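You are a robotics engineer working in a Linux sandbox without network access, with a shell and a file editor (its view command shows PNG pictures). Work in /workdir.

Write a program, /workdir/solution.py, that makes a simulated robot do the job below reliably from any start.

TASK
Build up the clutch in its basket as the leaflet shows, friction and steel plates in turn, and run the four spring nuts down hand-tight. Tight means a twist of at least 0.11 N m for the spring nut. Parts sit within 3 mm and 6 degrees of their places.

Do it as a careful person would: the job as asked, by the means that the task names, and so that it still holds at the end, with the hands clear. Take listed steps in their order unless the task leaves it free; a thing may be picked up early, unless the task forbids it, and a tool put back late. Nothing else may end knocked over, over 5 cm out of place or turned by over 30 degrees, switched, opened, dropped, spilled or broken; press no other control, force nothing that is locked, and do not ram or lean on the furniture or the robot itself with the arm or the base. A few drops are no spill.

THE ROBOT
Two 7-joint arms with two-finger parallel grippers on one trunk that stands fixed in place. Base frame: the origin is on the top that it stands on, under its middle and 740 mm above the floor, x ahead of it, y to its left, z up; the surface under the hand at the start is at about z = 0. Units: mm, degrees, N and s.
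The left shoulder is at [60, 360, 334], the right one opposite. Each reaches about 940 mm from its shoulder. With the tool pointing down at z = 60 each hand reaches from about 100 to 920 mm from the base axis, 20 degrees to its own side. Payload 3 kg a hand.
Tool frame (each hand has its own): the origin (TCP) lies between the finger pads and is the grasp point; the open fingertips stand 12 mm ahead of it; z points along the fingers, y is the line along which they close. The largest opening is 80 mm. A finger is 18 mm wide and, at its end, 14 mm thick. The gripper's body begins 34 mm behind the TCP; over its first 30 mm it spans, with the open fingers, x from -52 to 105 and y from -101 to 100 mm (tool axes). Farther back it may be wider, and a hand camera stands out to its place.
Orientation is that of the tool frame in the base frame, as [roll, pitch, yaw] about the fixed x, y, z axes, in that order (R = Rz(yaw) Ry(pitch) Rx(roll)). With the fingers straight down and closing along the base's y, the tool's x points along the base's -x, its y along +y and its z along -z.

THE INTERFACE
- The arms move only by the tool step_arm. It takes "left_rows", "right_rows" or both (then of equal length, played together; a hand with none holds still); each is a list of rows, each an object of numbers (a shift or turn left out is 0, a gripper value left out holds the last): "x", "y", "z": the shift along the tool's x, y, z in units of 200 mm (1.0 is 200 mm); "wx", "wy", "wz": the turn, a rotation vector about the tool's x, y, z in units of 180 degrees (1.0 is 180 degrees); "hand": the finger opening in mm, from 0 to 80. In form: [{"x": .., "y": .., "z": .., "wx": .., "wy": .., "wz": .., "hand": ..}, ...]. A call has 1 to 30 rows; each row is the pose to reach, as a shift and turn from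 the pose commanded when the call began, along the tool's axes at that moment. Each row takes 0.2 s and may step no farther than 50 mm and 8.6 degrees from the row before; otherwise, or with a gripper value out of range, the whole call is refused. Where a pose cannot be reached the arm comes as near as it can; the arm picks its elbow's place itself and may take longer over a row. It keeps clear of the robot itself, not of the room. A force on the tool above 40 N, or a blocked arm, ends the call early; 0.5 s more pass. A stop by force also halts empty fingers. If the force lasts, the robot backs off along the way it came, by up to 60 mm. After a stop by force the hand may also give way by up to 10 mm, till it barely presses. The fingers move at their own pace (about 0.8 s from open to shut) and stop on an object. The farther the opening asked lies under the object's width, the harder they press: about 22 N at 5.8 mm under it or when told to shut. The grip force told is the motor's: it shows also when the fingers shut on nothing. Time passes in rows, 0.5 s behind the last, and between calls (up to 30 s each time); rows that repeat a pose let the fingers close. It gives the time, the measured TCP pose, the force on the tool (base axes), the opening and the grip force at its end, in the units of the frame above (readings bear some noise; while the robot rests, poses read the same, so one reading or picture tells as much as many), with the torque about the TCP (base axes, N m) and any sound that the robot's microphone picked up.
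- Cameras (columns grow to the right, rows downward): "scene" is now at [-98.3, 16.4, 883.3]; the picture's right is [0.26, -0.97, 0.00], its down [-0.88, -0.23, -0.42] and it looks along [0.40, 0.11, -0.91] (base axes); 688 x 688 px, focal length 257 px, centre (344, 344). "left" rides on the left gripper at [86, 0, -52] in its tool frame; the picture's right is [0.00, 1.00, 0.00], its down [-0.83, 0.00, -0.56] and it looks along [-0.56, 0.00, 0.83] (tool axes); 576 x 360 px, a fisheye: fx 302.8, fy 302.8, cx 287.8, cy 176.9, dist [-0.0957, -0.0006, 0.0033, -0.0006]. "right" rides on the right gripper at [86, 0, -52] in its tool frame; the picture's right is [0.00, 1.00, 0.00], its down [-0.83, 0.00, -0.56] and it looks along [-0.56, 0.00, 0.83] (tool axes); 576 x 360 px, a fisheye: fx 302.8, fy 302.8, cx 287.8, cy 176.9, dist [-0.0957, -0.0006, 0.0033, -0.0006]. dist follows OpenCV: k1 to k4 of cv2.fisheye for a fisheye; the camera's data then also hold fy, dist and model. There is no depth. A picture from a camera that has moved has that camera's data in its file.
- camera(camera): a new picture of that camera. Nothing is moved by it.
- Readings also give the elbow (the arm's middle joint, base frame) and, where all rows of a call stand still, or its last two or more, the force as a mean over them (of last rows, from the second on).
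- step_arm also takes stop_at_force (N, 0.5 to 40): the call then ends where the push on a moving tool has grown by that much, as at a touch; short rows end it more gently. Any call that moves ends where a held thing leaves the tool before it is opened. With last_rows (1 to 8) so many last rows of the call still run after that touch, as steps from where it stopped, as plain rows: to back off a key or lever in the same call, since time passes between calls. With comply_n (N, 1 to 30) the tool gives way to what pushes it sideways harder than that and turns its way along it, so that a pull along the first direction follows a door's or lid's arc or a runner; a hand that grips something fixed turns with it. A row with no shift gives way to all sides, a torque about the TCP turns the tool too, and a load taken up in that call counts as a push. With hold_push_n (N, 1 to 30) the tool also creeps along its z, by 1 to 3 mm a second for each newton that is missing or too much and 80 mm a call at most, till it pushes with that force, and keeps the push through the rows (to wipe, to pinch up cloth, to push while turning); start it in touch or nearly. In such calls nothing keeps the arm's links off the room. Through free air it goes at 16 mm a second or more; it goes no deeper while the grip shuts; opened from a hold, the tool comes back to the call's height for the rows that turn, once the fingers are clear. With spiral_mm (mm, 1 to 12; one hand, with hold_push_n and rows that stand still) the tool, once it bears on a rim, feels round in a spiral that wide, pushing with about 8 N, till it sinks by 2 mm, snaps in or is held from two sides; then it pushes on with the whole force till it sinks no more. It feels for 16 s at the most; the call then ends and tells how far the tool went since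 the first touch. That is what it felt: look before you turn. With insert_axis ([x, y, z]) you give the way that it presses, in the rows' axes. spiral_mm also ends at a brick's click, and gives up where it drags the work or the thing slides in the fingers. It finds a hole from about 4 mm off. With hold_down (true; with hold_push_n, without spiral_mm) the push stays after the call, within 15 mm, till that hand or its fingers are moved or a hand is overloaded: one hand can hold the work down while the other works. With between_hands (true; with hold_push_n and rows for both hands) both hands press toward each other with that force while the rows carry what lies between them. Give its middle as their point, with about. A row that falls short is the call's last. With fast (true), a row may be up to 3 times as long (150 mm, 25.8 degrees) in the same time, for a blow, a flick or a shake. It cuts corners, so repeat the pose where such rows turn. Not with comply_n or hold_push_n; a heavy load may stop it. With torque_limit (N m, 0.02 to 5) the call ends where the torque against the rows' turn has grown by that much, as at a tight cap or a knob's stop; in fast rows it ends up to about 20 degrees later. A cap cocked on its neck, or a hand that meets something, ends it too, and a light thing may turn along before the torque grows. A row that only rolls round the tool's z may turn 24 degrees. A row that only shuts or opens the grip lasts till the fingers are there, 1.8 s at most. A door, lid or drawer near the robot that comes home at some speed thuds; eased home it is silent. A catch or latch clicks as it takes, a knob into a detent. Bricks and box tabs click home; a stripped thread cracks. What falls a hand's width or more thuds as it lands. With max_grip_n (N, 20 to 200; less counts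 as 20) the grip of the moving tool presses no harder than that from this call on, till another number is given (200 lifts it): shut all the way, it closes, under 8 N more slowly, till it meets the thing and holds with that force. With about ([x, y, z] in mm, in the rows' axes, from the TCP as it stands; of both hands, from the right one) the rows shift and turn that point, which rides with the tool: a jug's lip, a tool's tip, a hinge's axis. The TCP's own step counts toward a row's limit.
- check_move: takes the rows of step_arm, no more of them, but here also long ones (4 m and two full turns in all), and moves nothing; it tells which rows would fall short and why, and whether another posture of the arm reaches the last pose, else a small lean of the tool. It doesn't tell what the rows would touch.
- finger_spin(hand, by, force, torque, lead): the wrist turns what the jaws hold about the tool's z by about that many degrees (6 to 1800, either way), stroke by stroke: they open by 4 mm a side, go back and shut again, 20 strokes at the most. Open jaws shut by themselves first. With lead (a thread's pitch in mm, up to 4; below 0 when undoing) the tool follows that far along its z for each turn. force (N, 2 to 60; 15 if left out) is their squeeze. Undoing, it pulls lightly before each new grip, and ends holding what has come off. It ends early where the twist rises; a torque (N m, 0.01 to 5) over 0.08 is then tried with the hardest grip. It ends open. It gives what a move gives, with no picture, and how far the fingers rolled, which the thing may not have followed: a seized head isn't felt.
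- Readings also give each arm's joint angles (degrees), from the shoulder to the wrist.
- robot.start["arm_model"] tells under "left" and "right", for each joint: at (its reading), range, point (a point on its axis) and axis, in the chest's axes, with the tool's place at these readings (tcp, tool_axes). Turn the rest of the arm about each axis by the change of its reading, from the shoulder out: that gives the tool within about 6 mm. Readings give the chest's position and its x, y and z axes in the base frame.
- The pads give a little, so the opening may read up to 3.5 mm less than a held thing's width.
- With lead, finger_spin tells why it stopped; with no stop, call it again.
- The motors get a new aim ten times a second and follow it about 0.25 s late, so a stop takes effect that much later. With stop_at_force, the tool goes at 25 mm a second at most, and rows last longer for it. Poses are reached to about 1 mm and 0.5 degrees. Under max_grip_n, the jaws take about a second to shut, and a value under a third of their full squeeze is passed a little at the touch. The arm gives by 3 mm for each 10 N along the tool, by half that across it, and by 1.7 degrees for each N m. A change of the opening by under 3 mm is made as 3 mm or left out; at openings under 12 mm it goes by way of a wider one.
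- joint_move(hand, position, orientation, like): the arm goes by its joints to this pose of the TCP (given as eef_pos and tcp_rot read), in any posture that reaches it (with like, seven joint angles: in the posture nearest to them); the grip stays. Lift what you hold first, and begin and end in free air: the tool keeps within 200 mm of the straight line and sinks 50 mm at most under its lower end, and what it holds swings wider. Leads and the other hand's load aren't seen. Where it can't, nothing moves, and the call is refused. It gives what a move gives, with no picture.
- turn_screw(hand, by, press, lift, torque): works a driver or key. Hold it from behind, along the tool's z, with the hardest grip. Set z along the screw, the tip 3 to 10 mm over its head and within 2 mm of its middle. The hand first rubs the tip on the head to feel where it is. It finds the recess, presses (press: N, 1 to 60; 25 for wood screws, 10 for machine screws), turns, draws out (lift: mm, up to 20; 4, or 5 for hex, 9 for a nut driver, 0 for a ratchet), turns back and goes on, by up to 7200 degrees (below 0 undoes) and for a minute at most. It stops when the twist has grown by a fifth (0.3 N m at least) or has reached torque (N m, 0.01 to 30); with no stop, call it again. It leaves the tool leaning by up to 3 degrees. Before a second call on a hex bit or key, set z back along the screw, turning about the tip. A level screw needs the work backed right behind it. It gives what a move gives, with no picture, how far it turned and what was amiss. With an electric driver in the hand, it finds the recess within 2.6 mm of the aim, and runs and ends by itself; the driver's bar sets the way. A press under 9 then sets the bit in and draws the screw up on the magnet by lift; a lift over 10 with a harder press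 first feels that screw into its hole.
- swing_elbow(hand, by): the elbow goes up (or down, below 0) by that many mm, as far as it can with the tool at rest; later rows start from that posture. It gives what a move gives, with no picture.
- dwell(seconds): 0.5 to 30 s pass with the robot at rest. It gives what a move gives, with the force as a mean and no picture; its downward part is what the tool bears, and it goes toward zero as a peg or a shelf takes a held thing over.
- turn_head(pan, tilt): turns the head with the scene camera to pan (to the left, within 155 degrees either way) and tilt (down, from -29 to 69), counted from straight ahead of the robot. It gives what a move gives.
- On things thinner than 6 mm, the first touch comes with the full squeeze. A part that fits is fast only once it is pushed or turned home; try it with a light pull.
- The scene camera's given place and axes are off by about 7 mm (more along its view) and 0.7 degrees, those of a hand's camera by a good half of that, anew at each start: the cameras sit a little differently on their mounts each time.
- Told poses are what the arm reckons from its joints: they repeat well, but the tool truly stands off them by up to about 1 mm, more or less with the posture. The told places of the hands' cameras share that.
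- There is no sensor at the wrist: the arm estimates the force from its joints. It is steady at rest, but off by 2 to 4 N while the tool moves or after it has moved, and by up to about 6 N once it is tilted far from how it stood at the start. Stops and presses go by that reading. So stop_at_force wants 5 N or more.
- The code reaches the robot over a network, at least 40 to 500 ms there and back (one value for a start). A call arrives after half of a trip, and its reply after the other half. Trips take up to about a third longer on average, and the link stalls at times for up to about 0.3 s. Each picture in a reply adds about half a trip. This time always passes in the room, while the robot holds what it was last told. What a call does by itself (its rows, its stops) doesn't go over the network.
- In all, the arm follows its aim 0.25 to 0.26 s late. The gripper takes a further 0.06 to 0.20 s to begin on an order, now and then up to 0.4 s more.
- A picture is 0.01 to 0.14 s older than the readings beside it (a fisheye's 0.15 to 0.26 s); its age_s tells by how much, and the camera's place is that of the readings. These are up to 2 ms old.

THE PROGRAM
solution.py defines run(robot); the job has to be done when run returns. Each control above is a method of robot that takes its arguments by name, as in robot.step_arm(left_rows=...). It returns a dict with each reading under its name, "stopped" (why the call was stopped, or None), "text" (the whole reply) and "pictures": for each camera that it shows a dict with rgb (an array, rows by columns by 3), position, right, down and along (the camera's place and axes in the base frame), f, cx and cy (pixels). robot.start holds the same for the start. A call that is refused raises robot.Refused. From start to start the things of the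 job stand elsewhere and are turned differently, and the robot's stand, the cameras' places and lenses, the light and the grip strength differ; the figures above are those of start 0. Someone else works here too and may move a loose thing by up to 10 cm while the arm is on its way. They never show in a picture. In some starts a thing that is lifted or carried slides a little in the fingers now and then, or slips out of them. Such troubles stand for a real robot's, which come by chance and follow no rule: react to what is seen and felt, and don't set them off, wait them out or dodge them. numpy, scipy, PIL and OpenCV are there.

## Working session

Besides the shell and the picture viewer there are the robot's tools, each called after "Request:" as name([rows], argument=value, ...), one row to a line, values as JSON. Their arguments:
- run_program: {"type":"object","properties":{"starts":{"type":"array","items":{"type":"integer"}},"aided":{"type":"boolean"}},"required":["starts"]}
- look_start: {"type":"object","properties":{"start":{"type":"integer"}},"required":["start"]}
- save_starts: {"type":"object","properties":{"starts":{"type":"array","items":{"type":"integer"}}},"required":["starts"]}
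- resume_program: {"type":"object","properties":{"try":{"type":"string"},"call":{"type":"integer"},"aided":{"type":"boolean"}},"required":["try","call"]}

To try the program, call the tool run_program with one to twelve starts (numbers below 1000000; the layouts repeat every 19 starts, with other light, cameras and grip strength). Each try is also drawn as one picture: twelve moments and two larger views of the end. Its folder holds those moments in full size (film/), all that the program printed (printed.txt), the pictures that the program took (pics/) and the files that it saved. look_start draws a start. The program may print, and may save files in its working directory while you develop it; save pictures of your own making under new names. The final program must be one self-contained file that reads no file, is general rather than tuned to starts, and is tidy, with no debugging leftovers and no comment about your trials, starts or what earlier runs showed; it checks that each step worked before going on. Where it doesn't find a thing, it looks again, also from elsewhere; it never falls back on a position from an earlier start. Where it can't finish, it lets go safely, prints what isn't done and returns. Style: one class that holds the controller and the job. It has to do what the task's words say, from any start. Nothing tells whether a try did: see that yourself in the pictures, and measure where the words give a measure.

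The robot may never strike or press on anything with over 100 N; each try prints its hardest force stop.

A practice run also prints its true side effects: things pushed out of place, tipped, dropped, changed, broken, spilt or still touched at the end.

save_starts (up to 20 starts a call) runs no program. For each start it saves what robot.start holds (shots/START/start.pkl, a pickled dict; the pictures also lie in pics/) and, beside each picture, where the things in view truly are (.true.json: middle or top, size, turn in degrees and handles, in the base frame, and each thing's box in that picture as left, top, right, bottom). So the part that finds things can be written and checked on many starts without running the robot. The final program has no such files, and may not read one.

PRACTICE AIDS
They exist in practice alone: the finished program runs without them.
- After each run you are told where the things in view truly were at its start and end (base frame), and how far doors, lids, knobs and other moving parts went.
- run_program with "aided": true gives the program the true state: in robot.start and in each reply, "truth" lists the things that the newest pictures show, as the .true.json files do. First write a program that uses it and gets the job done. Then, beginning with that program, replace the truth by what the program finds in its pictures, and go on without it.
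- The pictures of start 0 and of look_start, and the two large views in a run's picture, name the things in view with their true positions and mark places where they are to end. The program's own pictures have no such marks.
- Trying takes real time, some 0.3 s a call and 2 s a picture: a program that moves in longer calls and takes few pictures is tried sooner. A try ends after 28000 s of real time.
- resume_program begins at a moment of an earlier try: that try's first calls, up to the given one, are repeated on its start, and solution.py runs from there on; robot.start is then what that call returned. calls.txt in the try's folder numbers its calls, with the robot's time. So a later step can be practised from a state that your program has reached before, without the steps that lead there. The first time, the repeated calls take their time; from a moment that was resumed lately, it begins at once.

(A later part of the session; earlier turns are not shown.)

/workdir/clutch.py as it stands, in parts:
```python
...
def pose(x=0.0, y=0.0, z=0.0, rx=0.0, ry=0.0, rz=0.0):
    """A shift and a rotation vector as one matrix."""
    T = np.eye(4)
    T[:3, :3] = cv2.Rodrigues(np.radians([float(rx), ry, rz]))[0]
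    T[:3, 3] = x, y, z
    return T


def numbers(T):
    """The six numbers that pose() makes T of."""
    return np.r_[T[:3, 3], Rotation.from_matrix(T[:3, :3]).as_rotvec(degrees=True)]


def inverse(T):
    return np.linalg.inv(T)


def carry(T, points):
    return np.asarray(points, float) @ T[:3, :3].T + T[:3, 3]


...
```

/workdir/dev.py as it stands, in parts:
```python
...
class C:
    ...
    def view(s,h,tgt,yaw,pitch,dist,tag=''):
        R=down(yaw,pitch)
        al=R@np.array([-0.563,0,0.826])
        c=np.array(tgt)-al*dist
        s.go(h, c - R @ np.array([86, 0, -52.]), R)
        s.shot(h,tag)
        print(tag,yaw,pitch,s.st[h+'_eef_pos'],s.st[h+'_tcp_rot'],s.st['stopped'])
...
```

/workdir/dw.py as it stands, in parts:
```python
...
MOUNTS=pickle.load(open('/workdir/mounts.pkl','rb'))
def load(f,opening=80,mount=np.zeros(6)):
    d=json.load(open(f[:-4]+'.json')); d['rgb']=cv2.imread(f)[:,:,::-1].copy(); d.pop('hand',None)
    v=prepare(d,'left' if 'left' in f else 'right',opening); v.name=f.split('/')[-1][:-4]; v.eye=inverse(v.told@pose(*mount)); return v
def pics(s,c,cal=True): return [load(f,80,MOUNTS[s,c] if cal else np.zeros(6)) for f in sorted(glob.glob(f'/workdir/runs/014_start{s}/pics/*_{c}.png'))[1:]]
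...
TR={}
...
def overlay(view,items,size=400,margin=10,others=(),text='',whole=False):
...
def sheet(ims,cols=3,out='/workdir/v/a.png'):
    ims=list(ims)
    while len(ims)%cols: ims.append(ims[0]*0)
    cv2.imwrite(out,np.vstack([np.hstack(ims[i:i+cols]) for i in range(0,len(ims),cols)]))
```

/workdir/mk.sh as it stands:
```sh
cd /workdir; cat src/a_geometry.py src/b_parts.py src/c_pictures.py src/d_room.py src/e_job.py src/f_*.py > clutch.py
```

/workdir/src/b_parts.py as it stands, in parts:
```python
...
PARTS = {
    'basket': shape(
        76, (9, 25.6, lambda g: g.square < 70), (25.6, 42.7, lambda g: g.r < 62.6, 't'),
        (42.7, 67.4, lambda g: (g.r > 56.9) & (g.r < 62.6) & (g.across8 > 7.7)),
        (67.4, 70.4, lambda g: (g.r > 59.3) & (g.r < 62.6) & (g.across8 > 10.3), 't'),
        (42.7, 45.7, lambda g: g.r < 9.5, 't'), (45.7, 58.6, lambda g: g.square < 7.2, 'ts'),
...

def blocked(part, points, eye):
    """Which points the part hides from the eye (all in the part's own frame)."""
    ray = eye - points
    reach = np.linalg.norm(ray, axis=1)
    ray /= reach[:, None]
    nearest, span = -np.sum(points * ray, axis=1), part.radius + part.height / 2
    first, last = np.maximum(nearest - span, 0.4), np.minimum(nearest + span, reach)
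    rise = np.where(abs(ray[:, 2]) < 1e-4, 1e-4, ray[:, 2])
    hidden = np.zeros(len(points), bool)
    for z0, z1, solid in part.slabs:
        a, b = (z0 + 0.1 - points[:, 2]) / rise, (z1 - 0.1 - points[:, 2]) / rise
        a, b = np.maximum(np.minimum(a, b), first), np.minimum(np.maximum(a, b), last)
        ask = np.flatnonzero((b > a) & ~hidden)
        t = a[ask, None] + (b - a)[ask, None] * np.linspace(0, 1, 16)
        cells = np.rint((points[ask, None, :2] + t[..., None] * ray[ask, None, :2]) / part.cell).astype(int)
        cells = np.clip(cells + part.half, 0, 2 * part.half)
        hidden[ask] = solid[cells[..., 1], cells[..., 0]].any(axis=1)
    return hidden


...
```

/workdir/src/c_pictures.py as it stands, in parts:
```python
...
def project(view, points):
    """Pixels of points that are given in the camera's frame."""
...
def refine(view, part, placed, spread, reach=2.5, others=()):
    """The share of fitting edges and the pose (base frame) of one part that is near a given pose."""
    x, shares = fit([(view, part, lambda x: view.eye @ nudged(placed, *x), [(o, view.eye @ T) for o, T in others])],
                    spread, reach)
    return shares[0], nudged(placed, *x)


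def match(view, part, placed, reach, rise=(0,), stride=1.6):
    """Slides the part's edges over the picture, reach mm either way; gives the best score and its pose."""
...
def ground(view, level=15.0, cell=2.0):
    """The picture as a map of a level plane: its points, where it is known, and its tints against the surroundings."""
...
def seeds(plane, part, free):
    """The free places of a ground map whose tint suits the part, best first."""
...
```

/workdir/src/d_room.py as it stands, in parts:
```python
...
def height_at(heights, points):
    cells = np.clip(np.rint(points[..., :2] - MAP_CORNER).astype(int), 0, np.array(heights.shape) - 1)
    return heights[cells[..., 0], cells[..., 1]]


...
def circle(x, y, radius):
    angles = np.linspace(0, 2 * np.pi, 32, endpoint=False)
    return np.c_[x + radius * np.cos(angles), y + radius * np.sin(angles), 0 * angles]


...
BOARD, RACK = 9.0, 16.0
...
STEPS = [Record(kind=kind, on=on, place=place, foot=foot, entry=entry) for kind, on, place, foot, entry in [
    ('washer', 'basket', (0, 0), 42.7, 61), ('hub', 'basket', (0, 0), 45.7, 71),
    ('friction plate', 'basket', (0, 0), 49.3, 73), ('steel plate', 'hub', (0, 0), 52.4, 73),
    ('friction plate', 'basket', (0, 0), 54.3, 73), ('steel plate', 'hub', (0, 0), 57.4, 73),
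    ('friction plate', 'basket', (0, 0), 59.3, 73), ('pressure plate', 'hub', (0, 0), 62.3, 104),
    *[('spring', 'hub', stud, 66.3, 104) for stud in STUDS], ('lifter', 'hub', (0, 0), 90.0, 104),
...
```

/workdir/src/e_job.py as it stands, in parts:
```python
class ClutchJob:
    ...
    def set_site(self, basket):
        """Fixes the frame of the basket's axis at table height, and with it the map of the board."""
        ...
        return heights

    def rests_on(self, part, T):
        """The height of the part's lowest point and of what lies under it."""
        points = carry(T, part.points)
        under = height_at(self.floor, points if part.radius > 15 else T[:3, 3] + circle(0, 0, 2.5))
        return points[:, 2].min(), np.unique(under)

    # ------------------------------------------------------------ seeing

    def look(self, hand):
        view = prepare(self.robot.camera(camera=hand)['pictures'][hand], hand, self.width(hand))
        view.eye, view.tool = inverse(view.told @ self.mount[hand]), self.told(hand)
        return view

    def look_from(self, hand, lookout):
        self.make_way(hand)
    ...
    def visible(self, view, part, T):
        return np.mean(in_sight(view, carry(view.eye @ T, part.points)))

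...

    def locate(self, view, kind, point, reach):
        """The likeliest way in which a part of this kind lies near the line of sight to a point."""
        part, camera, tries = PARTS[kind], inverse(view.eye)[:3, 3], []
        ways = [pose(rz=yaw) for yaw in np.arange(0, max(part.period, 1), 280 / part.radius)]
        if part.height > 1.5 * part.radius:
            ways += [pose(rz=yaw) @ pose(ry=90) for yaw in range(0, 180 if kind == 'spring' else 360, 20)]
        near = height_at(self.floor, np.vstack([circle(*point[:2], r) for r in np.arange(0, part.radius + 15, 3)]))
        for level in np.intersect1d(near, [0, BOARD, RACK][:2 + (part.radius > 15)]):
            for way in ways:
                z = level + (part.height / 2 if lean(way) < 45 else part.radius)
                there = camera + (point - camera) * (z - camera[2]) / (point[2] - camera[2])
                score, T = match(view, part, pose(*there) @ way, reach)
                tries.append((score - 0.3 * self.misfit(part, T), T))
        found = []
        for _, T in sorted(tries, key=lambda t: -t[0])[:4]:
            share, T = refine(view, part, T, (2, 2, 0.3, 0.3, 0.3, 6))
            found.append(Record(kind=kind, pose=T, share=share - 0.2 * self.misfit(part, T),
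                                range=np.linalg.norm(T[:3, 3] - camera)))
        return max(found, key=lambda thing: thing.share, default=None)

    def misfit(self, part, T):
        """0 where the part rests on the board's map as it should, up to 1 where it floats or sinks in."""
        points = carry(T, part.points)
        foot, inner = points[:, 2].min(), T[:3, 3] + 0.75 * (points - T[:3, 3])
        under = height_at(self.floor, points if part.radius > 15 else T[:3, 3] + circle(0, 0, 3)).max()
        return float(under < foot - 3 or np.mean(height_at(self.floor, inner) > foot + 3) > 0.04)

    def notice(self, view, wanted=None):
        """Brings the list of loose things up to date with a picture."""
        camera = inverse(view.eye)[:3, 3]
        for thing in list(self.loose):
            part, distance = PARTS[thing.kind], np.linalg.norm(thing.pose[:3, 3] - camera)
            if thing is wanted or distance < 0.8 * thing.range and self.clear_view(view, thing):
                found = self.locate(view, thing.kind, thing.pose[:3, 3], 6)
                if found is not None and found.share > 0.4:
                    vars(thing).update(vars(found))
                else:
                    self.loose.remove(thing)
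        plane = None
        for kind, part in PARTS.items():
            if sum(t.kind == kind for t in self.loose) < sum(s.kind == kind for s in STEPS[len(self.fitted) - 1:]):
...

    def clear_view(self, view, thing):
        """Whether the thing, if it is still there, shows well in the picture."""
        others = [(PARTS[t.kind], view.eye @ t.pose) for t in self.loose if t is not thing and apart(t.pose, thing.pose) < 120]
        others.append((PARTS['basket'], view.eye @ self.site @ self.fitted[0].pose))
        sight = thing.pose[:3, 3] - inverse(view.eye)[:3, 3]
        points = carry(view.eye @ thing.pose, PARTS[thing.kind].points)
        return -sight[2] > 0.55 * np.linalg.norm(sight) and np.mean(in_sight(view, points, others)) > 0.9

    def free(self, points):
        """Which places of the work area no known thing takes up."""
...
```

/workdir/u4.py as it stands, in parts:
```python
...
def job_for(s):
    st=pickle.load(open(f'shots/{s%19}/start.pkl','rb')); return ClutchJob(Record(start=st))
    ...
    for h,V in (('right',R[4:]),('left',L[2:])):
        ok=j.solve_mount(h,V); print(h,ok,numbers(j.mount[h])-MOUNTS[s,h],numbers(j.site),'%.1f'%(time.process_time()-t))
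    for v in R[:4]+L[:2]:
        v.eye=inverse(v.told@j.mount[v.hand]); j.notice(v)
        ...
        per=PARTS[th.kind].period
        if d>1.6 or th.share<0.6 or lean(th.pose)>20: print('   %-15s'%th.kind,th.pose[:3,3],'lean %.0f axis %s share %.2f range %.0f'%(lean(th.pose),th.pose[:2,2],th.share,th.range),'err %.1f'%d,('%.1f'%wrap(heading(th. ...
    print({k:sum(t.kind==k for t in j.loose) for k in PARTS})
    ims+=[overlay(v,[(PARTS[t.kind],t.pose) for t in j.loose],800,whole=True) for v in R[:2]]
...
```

```bash
cd /workdir && cat > u5.py <<'EOF'
from u4 import *
ims=[]
for s in (6,11,13):
    j=job_for(s); j.set_site(pose(282,130,35.2))
    for v in pics(s,'right')[2:4]+pics(s,'left')[:2]:
        pl=ground(v)
        for k in ('hub','pressure plate','friction plate','steel plate'):
            for p,r in zip(*seeds(pl,PARTS[k],j.free(pl.points))):
                f=j.locate(v,k,p,8)
                if f is None: continue
                n=min(TR[s],key=lambda t:np.linalg.norm(t[1][:2]-p[:2])); d=np.linalg.norm(n[1][:2]-f.pose[:2,3])
                if f.share>0.3 or (n[0]==k and d<20):
                    print(s,v.name,'%-15s resp %.2f share %.2f misfit %d vis %.2f'%(k,r,f.share,j.misfit(PARTS[k],f.pose),j.visible(v,PARTS[k],f.pose)),f.pose[:3,3],'is',n[0],'%.1f'%d)
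                    if n[0]==k and k!='steel plate' and len(ims)<12: ims.append(overlay(v,[(PARTS[k],f.pose)],text='%.2f'%f.share))
sheet(ims,4)
EOF
python u5.py
```

```text
6 010_right pressure plate  resp 0.39 share 0.49 misfit 0 vis 1.00 [ 458.48 -189.56   23.21] is steel plate 1.6
6 010_right pressure plate  resp 0.30 share 0.46 misfit 0 vis 0.98 [458.94 -30.7   23.56] is steel plate 1.3
6 010_right steel plate     resp 0.91 share 0.85 misfit 0 vis 1.00 [ 458.43 -189.55   17.37] is steel plate 1.6
6 010_right steel plate     resp 0.79 share 0.77 misfit 0 vis 0.97 [458.84 -30.56  17.62] is steel plate 1.3
6 012_right pressure plate  resp 0.42 share 0.42 misfit 0 vis 1.00 [456.88 -29.51  23.27] is steel plate 3.2
6 012_right pressure plate  resp 0.28 share 0.40 misfit 0 vis 1.00 [ 455.09 -185.57   23.5 ] is steel plate 6.6
6 012_right friction plate  resp 0.39 share 0.25 misfit 1 vis 0.69 [458.26 128.85  17.8 ] is friction plate 2.1
6 012_right steel plate     resp 0.88 share 0.77 misfit 0 vis 1.00 [457.26 -29.87  16.95] is steel plate 2.7
6 012_right steel plate     resp 0.73 share 0.63 misfit 0 vis 1.00 [ 456.14 -187.98   16.84] is steel plate 4.4
6 027_left hub             resp 0.53 share 0.12 misfit 0 vis 0.90 [239.92 320.93  38.06] is hub 11.3
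6 027_left pressure plate  resp 0.44 share 0.68 misfit 0 vis 1.00 [261.04 509.82  17.84] is pressure plate 1.0
6 027_left friction plate  resp 0.53 share 0.44 misfit 0 vis 1.00 [457.37 290.39  17.72] is friction plate 2.7
6 027_left friction plate  resp 0.31 share 0.57 misfit 0 vis 0.52 [456.6  131.93  17.49] is friction plate 3.9
6 027_left friction plate  resp 0.29 share 0.24 misfit 1 vis 0.54 [458.17 449.58  17.76] is friction plate 1.9
6 027_left steel plate     resp 0.21 share 0.65 misfit 0 vis 0.78 [229.79 310.59   9.8 ] is hub 3.5
6 027_left steel plate     resp 0.15 share 0.40 misfit 0 vis 1.00 [260.93 510.01  11.75] is pressure plate 1.1
6 030_left pressure plate  resp 0.40 share 0.39 misfit 0 vis 1.00 [457.73 -25.24  23.56] is steel plate 5.3
6 030_left pressure plate  resp 0.26 share 0.49 misfit 0 vis 0.32 [261.69 510.22  16.84] is pressure plate 0.4
6 030_left friction plate  resp 0.59 share 0.18 misfit 1 vis 1.00 [458.73 449.33  18.28] is friction plate 1.4
6 030_left friction plate  resp 0.49 share 0.22 misfit 1 vis 1.00 [458.98 290.13  18.09] is friction plate 1.0
6 030_left friction plate  resp 0.36 share 0.49 misfit 0 vis 0.69 [458.2  130.68  17.69] is friction plate 1.9
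6 030_left steel plate     resp 0.82 share 0.58 misfit 0 vis 1.00 [457.97 -27.87  16.94] is steel plate 2.9
6 030_left steel plate     resp 0.15 share 0.40 misfit 0 vis 0.42 [262.33 509.99   9.97] is pressure plate 0.3
6 030_left steel plate     resp 0.13 share 0.83 misfit 0 vis 0.14 [230.5  312.68   9.91] is hub 2.6
11 010_right hub             resp 0.42 share 0.30 misfit 0 vis 1.00 [ 458.58 -189.98   44.91] is steel plate 1.4
11 010_right pressure plate  resp 0.38 share 0.51 misfit 0 vis 1.00 [ 458.62 -190.13   23.3 ] is steel plate 1.4
11 010_right pressure plate  resp 0.23 share 0.46 misfit 0 vis 1.00 [459.24 -31.31  23.75] is steel plate 1.5
11 010_right steel plate     resp 0.89 share 0.89 misfit 0 vis 1.00 [ 458.6  -190.15   17.47] is steel plate 1.4
11 010_right steel plate     resp 0.68 share 0.76 misfit 0 vis 1.00 [459.45 -31.22  17.74] is steel plate 1.3
11 013_right pressure plate  resp 0.41 share 0.44 misfit 0 vis 1.00 [457.52 -30.69  23.4 ] is steel plate 2.6
11 013_right pressure plate  resp 0.27 share 0.43 misfit 0 vis 1.00 [ 455.58 -187.85   23.49] is steel plate 4.9
11 013_right friction plate  resp 0.42 share 0.22 misfit 1 vis 0.69 [459.07 128.02  17.9 ] is friction plate 2.2
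11 013_right steel plate     resp 0.87 share 0.83 misfit 0 vis 1.00 [457.84 -30.97  17.11] is steel plate 2.4
11 013_right steel plate     resp 0.72 share 0.71 misfit 0 vis 1.00 [ 456.42 -189.75   16.94] is steel plate 3.6
11 028_left hub             resp 0.56 share 0.19 misfit 0 vis 1.00 [257.36 300.52  37.73] is hub 4.7
11 028_left pressure plate  resp 0.45 share 0.31 misfit 0 vis 1.00 [254.43 295.25  15.46] is hub 1.7
11 028_left pressure plate  resp 0.39 share 0.73 misfit 0 vis 1.00 [252.15 490.65  17.04] is pressure plate 0.4
11 028_left friction plate  resp 0.50 share 0.48 misfit 0 vis 0.98 [458.04 290.21  17.88] is friction plate 2.0
11 028_left friction plate  resp 0.40 share 0.50 misfit 0 vis 0.69 [457.21 131.02  17.43] is friction plate 3.0
11 028_left friction plate  resp 0.34 share 0.29 misfit 0 vis 0.62 [459.1  449.38  17.65] is friction plate 1.1
11 028_left steel plate     resp 0.19 share 0.62 misfit 0 vis 1.00 [254.19 294.8    9.32] is hub 2.2
11 028_left steel plate     resp 0.15 share 0.48 misfit 0 vis 1.00 [252.07 490.78  11.04] is pressure plate 0.2
11 031_left pressure plate  resp 0.40 share 0.41 misfit 0 vis 1.00 [458.2  -26.93  23.4 ] is steel plate 3.6
11 031_left pressure plate  resp 0.32 share 0.44 misfit 0 vis 0.45 [254.82 296.22  16.55] is hub 1.2
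11 031_left pressure plate  resp 0.23 share 0.50 misfit 0 vis 0.31 [253.84 489.72  16.8 ] is pressure plate 2.2
11 031_left friction plate  resp 0.59 share 0.19 misfit 1 vis 1.00 [460.24 448.21  18.03] is friction plate 1.8
11 031_left friction plate  resp 0.54 share 0.20 misfit 1 vis 1.00 [460.16 289.38  17.68] is friction plate 0.6
11 031_left friction plate  resp 0.36 share 0.49 misfit 0 vis 0.70 [459.12 130.22  17.61] is friction plate 0.9
11 031_left steel plate     resp 0.81 share 0.67 misfit 0 vis 1.00 [458.43 -28.58  16.96] is steel plate 2.1
11 031_left steel plate     resp 0.19 share 0.79 misfit 0 vis 0.50 [254.86 296.22   9.8 ] is hub 1.2
11 031_left steel plate     resp 0.18 share 0.47 misfit 0 vis 0.39 [254.34 489.72   9.94] is pressure plate 2.7
13 009_right pressure plate  resp 0.40 share 0.48 misfit 0 vis 1.00 [ 458.24 -188.84   22.97] is steel plate 2.1
13 009_right pressure plate  resp 0.27 share 0.45 misfit 0 vis 0.93 [459.25 -30.    23.39] is steel plate 0.8
13 009_right steel plate     resp 0.93 share 0.86 misfit 0 vis 1.00 [ 458.18 -188.8    17.15] is steel plate 2.2
13 009_right steel plate     resp 0.77 share 0.79 misfit 0 vis 0.93 [459.18 -29.93  17.48] is steel plate 0.8
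13 012_right pressure plate  resp 0.41 share 0.42 misfit 0 vis 1.00 [457.46 -28.8   23.36] is steel plate 2.8
13 012_right pressure plate  resp 0.27 share 0.40 misfit 0 vis 1.00 [ 455.3  -184.     23.65] is steel plate 7.6
13 012_right friction plate  resp 0.40 share 0.24 misfit 1 vis 0.69 [459.21 129.85  17.97] is friction plate 0.8
13 012_right steel plate     resp 0.88 share 0.75 misfit 0 vis 1.00 [457.9  -29.18  17.09] is steel plate 2.3
13 012_right steel plate     resp 0.71 share 0.57 misfit 0 vis 1.00 [ 456.41 -187.15   16.89] is steel plate 4.6
13 026_left hub             resp 0.67 share 0.53 misfit 0 vis 1.00 [280.26 295.22  36.89] is hub 1.7
13 026_left pressure plate  resp 0.55 share 0.31 misfit 0 vis 1.00 [280.57 295.53  15.37] is hub 1.5
13 026_left pressure plate  resp 0.46 share 0.69 misfit 0 vis 1.00 [225.72 440.54  16.9 ] is pressure plate 1.6
13 026_left friction plate  resp 0.54 share 0.55 misfit 0 vis 1.00 [457.93 291.51  17.72] is friction plate 2.6
13 026_left friction plate  resp 0.40 share 0.63 misfit 0 vis 0.64 [456.62 133.64  17.46] is friction plate 5.0
13 026_left friction plate  resp 0.33 share 0.48 misfit 0 vis 0.60 [459.29 450.59  17.76] is friction plate 0.9
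13 026_left steel plate     resp 0.27 share 0.61 misfit 0 vis 1.00 [280.16 294.8    9.14] is hub 1.9
13 026_left steel plate     resp 0.16 share 0.49 misfit 0 vis 1.00 [225.47 440.55  10.9 ] is pressure plate 1.6
13 029_left hub             resp 0.63 share 0.27 misfit 0 vis 0.69 [285.28 296.38  37.63] is hub 3.6
13 029_left pressure plate  resp 0.50 share 0.37 misfit 0 vis 0.75 [280.1  296.55  16.13] is hub 2.5
13 029_left pressure plate  resp 0.39 share 0.41 misfit 0 vis 1.00 [458.02 -25.2   23.49] is steel plate 5.2
13 029_left friction plate  resp 0.59 share 0.37 misfit 0 vis 1.00 [460.38 450.28  18.12] is friction plate 0.5
13 029_left friction plate  resp 0.53 share 0.28 misfit 1 vis 1.00 [459.94 290.86  18.09] is friction plate 0.9
13 029_left friction plate  resp 0.39 share 0.56 misfit 0 vis 0.68 [458.83 131.53  17.58] is friction plate 1.9
13 029_left steel plate     resp 0.81 share 0.68 misfit 0 vis 1.00 [458.07 -27.11  16.97] is steel plate 3.5
13 029_left steel plate     resp 0.22 share 0.70 misfit 0 vis 0.67 [280.3  296.74   9.27] is hub 2.4
```

View /workdir/v/a.png

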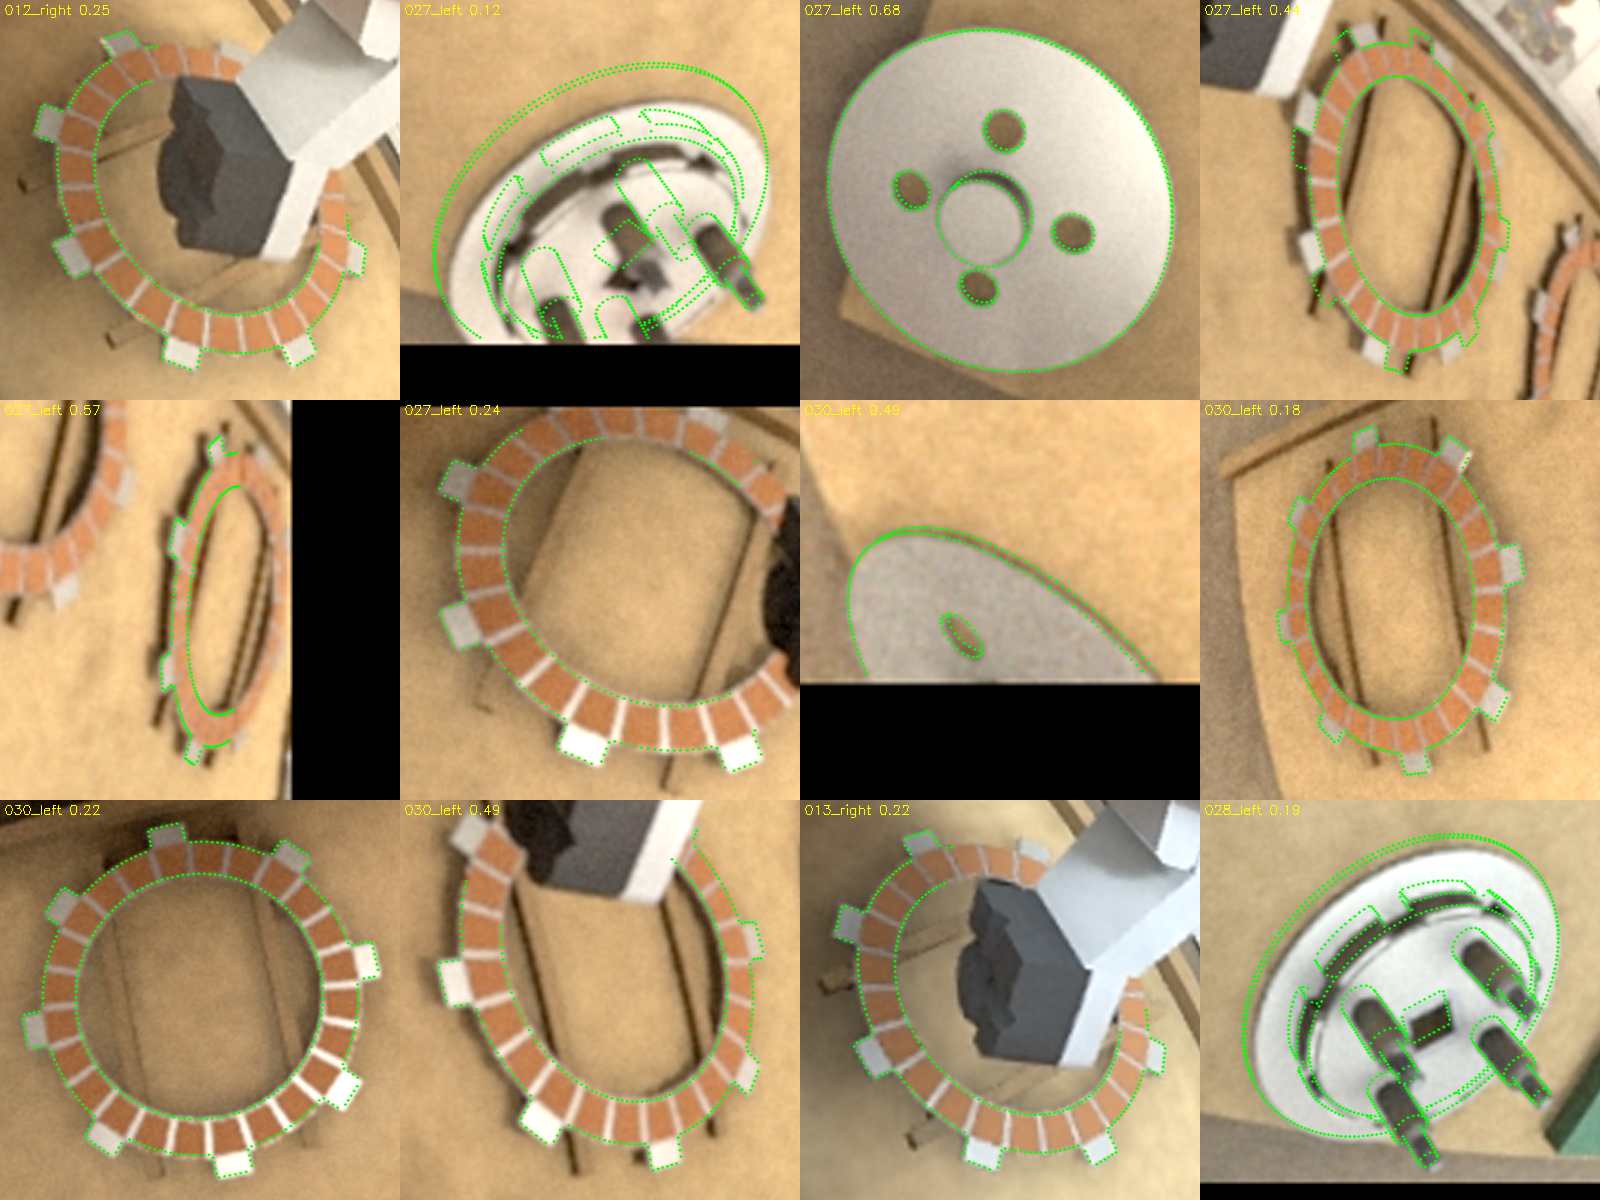

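```bash
cd /workdir && python - <<'EOF'
s=open('src/e_job.py').read()
a=s.index("    def rests_on("); b=s.index("    # ------------------------------------------------------------ seeing")
s=s[:a]+s[b:]
a=s.index("    def locate("); b=s.index("    def clear_view(")
s=s[:a]+'''    def locate(self, view, kind, point, reach):
        """The likeliest way in which a part of this kind lies on the line of sight to a point low down on it."""
        part, camera, tries = PARTS[kind], inverse(view.eye)[:3, 3], []
        ways = [pose(rz=yaw) for yaw in np.arange(0, max(part.period, 1), 280 / part.radius)]
        if part.height > 1.5 * part.radius:
            ways += [pose(rz=yaw) @ pose(ry=90) for yaw in range(0, 180 if kind == 'spring' else 360, 20)]
        near = height_at(self.floor, np.vstack([circle(*point[:2], r) for r in np.arange(0, part.radius + 15, 3)]))
        for level in np.intersect1d(near, [0, BOARD, RACK][:2 + (part.radius > 15)]):
            for way in ways:
                up = -foot(part, way)
                x, y, _ = camera + (point - camera) * (level + min(up, 12) - camera[2]) / (point[2] - camera[2])
                score, T = match(view, part, pose(x, y, level + up) @ way, reach)
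                tries.append((score - 0.3 * self.misfit(part, T), T))
        found = []
        for _, T in sorted(tries, key=lambda t: -t[0])[:4 if part.radius < 15 else 2]:
            share, T = refine(view, part, T, (2, 2, 0.3, 0.3, 0.3, 6))
            found.append(Record(kind=kind, pose=T, share=share - 0.15 * self.misfit(part, T),
                                range=np.linalg.norm(T[:3, 3] - camera)))
        return max(found, key=lambda thing: thing.share, default=Record(share=0))

    def misfit(self, part, T):
        """Whether the part would float over the board's map or be sunk into it."""
        points = carry(T, part.points)
        under = height_at(self.floor, points if part.radius > 15 else T[:3, 3] + circle(0, 0, 3)).max()
        sunk = height_at(self.floor, T[:3, 3] + 0.7 * (points - T[:3, 3])) > foot(part, T) + 3
        return under < foot(part, T) - 3 or np.mean(sunk) > 0.06

    def missing(self, kind):
        return sum(s.kind == kind for s in STEPS[len(self.fitted) - 1:]) - sum(t.kind == kind for t in self.loose)

    def notice(self, view, wanted=None):
        """Brings the list of loose things up to date with a picture."""
        camera = inverse(view.eye)[:3, 3]
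        for thing in list(self.loose):
            distance = np.linalg.norm(thing.pose[:3, 3] - camera)
            if thing is wanted or distance < 0.75 * thing.range and self.clear_view(view, thing):
                point = thing.pose[:3, 3] - [0, 0, max(PARTS[thing.kind].height / 2 - 12, 0)]
                found = self.locate(view, thing.kind, point, 6)
                if found.share > 0.33:
                    vars(thing).update(vars(found))
                else:
                    self.loose.remove(thing)
        kinds = [kind for kind in PARTS if self.missing(kind) > 0]
        plane = ground(view) if kinds else None
        for large in (True, False):
            offers = []
            for kind in [kind for kind in kinds if (PARTS[kind].radius > 15) == large]:
                for point, likeness in list(zip(*seeds(plane, PARTS[kind], self.free(plane.points))))[:7]:
                    found = self.locate(view, kind, point, 8) if self.covers(plane, point, PARTS[kind]) else None
                    if found and found.share > 0.35 and found.share + likeness > (0.95 if PARTS[kind].tint[1] > 0.2 else 0.65):
                        offers.append((found.share + likeness, found))
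            for _, found in sorted(offers, key=lambda offer: -offer[0]):
                if self.free(found.pose[:3, 3]):
                    self.loose.append(found)

    @staticmethod
    def covers(plane, point, part):
        return np.mean(plane.known[np.linalg.norm(plane.points - point, axis=-1) < part.radius + 3]) > 0.85

'''+s[b:]
open('src/e_job.py','w').write(s)
s=open('src/b_parts.py').read()
s=s.replace('''def blocked(part''','''def foot(part, T):
    """The height of the part's lowest point."""
    return T[2, 3] - abs(T[2, 2]) * part.height / 2 - np.hypot(*T[:2, 2]) * part.radius


def blocked(part''')
open('src/b_parts.py','w').write(s)
s=open('u4.py').read()
s=s.replace("for v in R[:4]+L[:2]:","for v in R[:4]+L[:2]+R[4:]+L[2:]:").replace("print({k:sum(t.kind==k for t in j.loose) for k in PARTS})","print({k:j.missing(k) for k in PARTS if j.missing(k)})").replace("d>1.6 or th.share<0.6 or","(d>3 and th.kind!='nut') or th.share<0.5 or")
s=s.replace("print(h,ok,numbers(j.mount[h])-MOUNTS[s,h],numbers(j.site),'%.1f'%(time.process_time()-t))","print(h,ok,'%.2f'%abs(numbers(j.mount[h])-MOUNTS[s,h]).max(),end=' ')")
open('u4.py','w').write(s)
EOF
sh mk.sh; python u4.py 6 7 11 13 16 17
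```

```text
6 basket [283.01 128.6   31.76  -0.07   0.16   0.05] 0.5
right True 0.04 left True 0.13 13.4 s
   nut             [181.18 -88.06   7.96] lean 90 axis [-1.    0.06] share 0.50 range 331 err 0.2 
   nut             [ 437.59 -146.15   17.02] lean 90 axis [ 0.48 -0.88] share 0.52 range 287 err 263.3 
   bearing         [358.57 -69.08  13.27] lean 0 axis [ 0. -0.] share 0.41 range 331 err 1.4 
   hub             [230.14 310.68  37.42] lean 0 axis [ 0.   -0.01] share 0.51 range 299 err 3.5 -0.3
   friction plate  [458.9  290.16  18.07] lean 0 axis [-0. -0.] share 0.42 range 231 err 1.1 0.0
   friction plate  [458.58 449.3   18.25] lean 1 axis [-0.   -0.01] share 0.38 range 285 err 1.6 -0.2
   friction plate  [456.65 129.39  17.9 ] lean 0 axis [-0. -0.] share 0.48 range 310 err 3.4 -0.0
{'pin': 1}
7 basket [231.85 131.82  44.33  -0.43  -0.47  -0.04] 0.4
right True 0.09 left True 0.04 8.0 s
   pin             [221.18 -66.83  17.88] lean 0 axis [0. 0.] share 0.50 range 212 err 0.3 
   friction plate  [409.98 450.17  17.92] lean 0 axis [-0.  0.] share 0.45 range 261 err 0.2 -0.1
{}
11 basket [284.09 125.13  28.87  -0.49  -0.24   0.03] 0.5
right True 0.06 left True 0.06 9.7 s
   lifter          [258.12  -4.73  13.16] lean 0 axis [-0. -0.] share 0.49 range 244 err 2.1 -0.5
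   spring          [ 179.54 -173.87    8.83] lean 90 axis [ 1.   -0.01] share 0.49 range 307 err 1.3 
   spring          [ 213.04 -314.24    8.85] lean 90 axis [0. 1.] share 0.43 range 298 err 1.2 
   nut             [ 303.31 -308.49    7.97] lean 90 axis [1.   0.03] share 0.42 range 275 err 1.6 
   bearing         [ 350.89 -129.16   13.29] lean 0 axis [ 0. -0.] share 0.42 range 332 err 2.3 
   hub             [256.29 296.98  37.97] lean 0 axis [ 0. -0.] share 0.49 range 216 err 1.5 -0.5
   friction plate  [460.15 289.34  17.67] lean 0 axis [-0.  0.] share 0.40 range 243 err 0.8 -0.2
   friction plate  [460.32 448.13  18.01] lean 0 axis [-0.   -0.01] share 0.40 range 295 err 1.9 -0.1
   pin             [350.82 -71.8   17.95] lean 0 axis [-0.  0.] share 0.45 range 289 err 2.3 
   friction plate  [457.48 129.01  18.14] lean 1 axis [-0.01 -0.  ] share 0.47 range 313 err 2.7 -0.2
{}
13 basket [281.3  130.31  41.18  -0.     0.16   0.24] 0.5
right True 0.06 left True 0.02 13.4 s
   lifter          [258.07  -3.55  12.95] lean 0 axis [-0. -0.] share 0.45 range 234 err 2.6 -0.4
   bearing         [348.4  -68.27  13.3 ] lean 0 axis [ 0. -0.] share 0.44 range 316 err 0.9 
   hub             [282.1  295.91  37.85] lean 0 axis [-0. -0.] share 0.49 range 216 err 1.5 -0.3
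   friction plate  [459.91 290.87  18.08] lean 0 axis [-0. -0.] share 0.48 range 243 err 0.9 -0.3
   friction plate  [460.28 450.27  18.26] lean 1 axis [-0.01 -0.01] share 0.42 range 294 err 0.5 -0.3
   washer          [337.08   8.08  17.07] lean 0 axis [ 0. -0.] share 0.52 range 232 err 4.3 
   friction plate  [456.63 129.84  17.6 ] lean 0 axis [-0. -0.] share 0.45 range 302 err 3.4 -0.2
{'pin': 1}
16 basket [293.03 132.64  46.2   -0.12  -0.2    0.29] 0.5
right True 0.10 left True 0.01 8.5 s
   lifter          [260.61  -4.82  13.14] lean 0 axis [-0. -0.] share 0.49 range 234 err 1.1 -0.2
   pin             [ 353.5  -113.9    17.95] lean 0 axis [0. 0.] share 0.34 range 239 err 1.5 
   hub             [276.22 283.51  38.38] lean 0 axis [ 0.   -0.01] share 0.49 range 197 err 1.5 0.6
   friction plate  [460.12 449.09  18.13] lean 0 axis [-0.   -0.01] share 0.46 range 298 err 0.9 0.1
   friction plate  [459.62 130.02  17.9 ] lean 0 axis [-0. -0.] share 0.46 range 301 err 0.4 -13.8
{}
17 basket [281.27 133.59  41.12  -0.48  -0.26  -0.38] 0.5
right True 0.09 left True 0.04 14.3 s
   lifter          [260.1   -6.75  13.07] lean 0 axis [-0. -0.] share 0.49 range 231 err 2.0 -0.1
   spring          [ 290.89 -311.99    8.84] lean 90 axis [0.04 1.  ] share 0.45 range 262 err 1.0 
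   spring          [ 223.73 -311.03    8.87] lean 90 axis [0.03 1.  ] share 0.37 range 279 err 1.1 
   bearing         [ 373.5  -135.41   13.33] lean 0 axis [0. 0.] share 0.46 range 272 err 0.9 
   nut             [ 180.63 -150.4     7.93] lean 90 axis [-1.    0.01] share 0.56 range 304 err 57.2 
   hub             [281.66 293.3   38.42] lean 0 axis [-0.   -0.01] share 0.46 range 219 err 1.8 0.2
   friction plate  [460.29 289.56  17.89] lean 0 axis [-0. -0.] share 0.47 range 250 err 0.5 -0.2
   friction plate  [460.32 448.65  18.07] lean 1 axis [-0.   -0.01] share 0.42 range 298 err 1.4 -0.2
{'pin': 1}
```

```bash
cd /workdir && cat > u6.py <<'EOF'
from dw import *
xr,xl=np.load('xr.npy'),np.load('xl.npy')
T0={n:p for n,p,_,_ in TR[0]}
ims=[]
for kind,p in (('pin',T0['pin']),('bearing',T0['bearing']),('lifter',T0['lifter'])):
    c=[]
    for f in sorted(glob.glob('runs/00[2-9]_start0/pics/*_[lr]*.png')):
        d=json.load(open(f[:-4]+'.json')); r=p-d['position']
        if np.linalg.norm(r)<200 and r@d['along']/np.linalg.norm(r)>0.75: c.append((np.linalg.norm(r),f))
    print(kind,len(c))
    for _,f in sorted(c)[:5]:
        v=load(f,80,xr if 'right' in f else xl); part=PARTS[kind]
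        sh,T=refine(v,part,match(v,part,pose(*p[:2],9+part.height/2),5)[1],(2,2,.3,.3,.3,3))
        im=overlay(v,[(part,T)],300,text='%.2f'%sh); ims.append(im)
    while len(ims)%5: ims.append(ims[0]*0)
from u4 import job_for
for s,p in ((6,(181,-88,8)),(11,(304,-307,8)),(17,(181,-150,8)),(7,(130,-243,8)),(11,(282,-261,16))):
    v=min(pics(s,'right')[:4],key=lambda v:np.linalg.norm(v.position-p)); u=project(v,carry(v.eye,np.array(p,float))).astype(int)
    im=v.rgb[max(u[1]-20,0):u[1]+20,u[0]-20:u[0]+20,::-1].astype(float); ims.append(cv2.resize(np.uint8(np.clip(im/im.max(),0,1)**.8*255),(300,300),interpolation=cv2.INTER_CUBIC))
sheet(ims,5)
EOF
python u6.py
```

```text
pin 13
bearing 11
lifter 13Traceback (most recent call last):
  File "/workdir/u6.py", line 18, in <module>
    v=min(pics(s,'right')[:4],key=lambda v:np.linalg.norm(v.position-p)); u=project(v,carry(v.eye,np.array(p,float))).astype(int)
  File "/workdir/u6.py", line 18, in <lambda>
    v=min(pics(s,'right')[:4],key=lambda v:np.linalg.norm(v.position-p)); u=project(v,carry(v.eye,np.array(p,float))).astype(int)
                                                          ~~~~~~~~~~^~
TypeError: unsupported operand type(s) for -: 'list' and 'tuple'
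```

View /workdir/v/a.png

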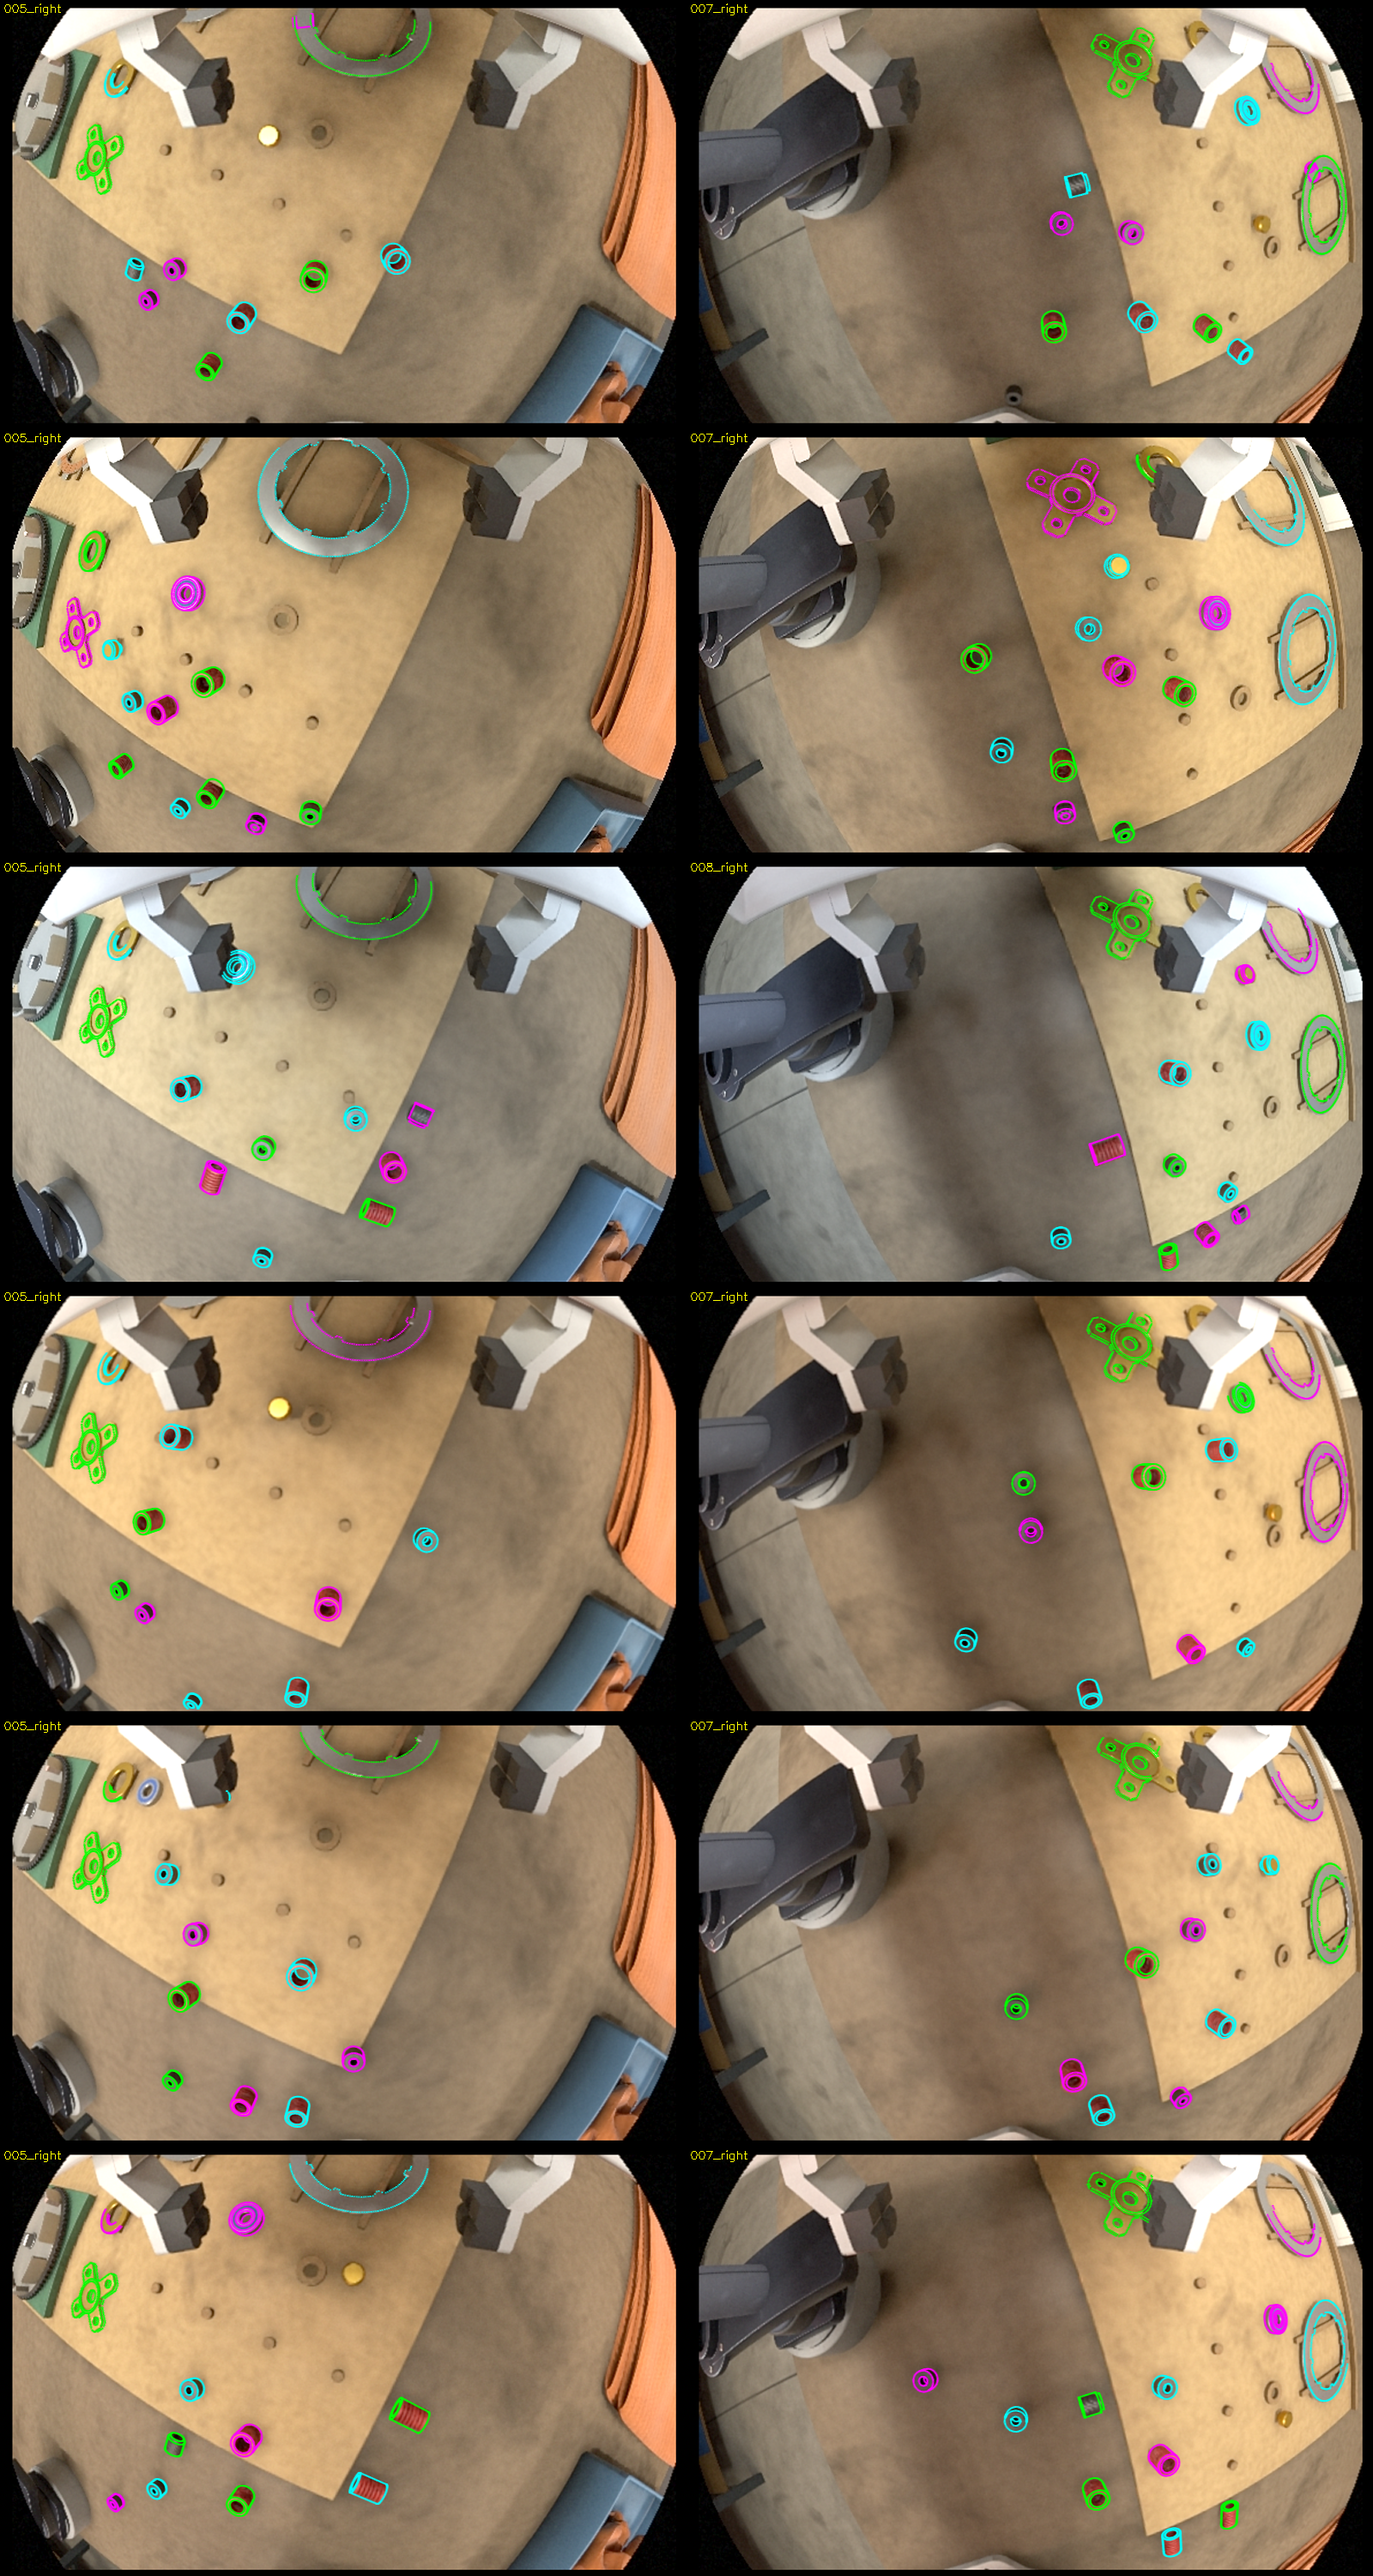

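```bash
cd /workdir && sed -i 's/np.linalg.norm(v.position-p)/np.linalg.norm(np.array(v.position)-p)/' u6.py && python u6.py
```

```text
pin 13
bearing 11
lifter 13
```

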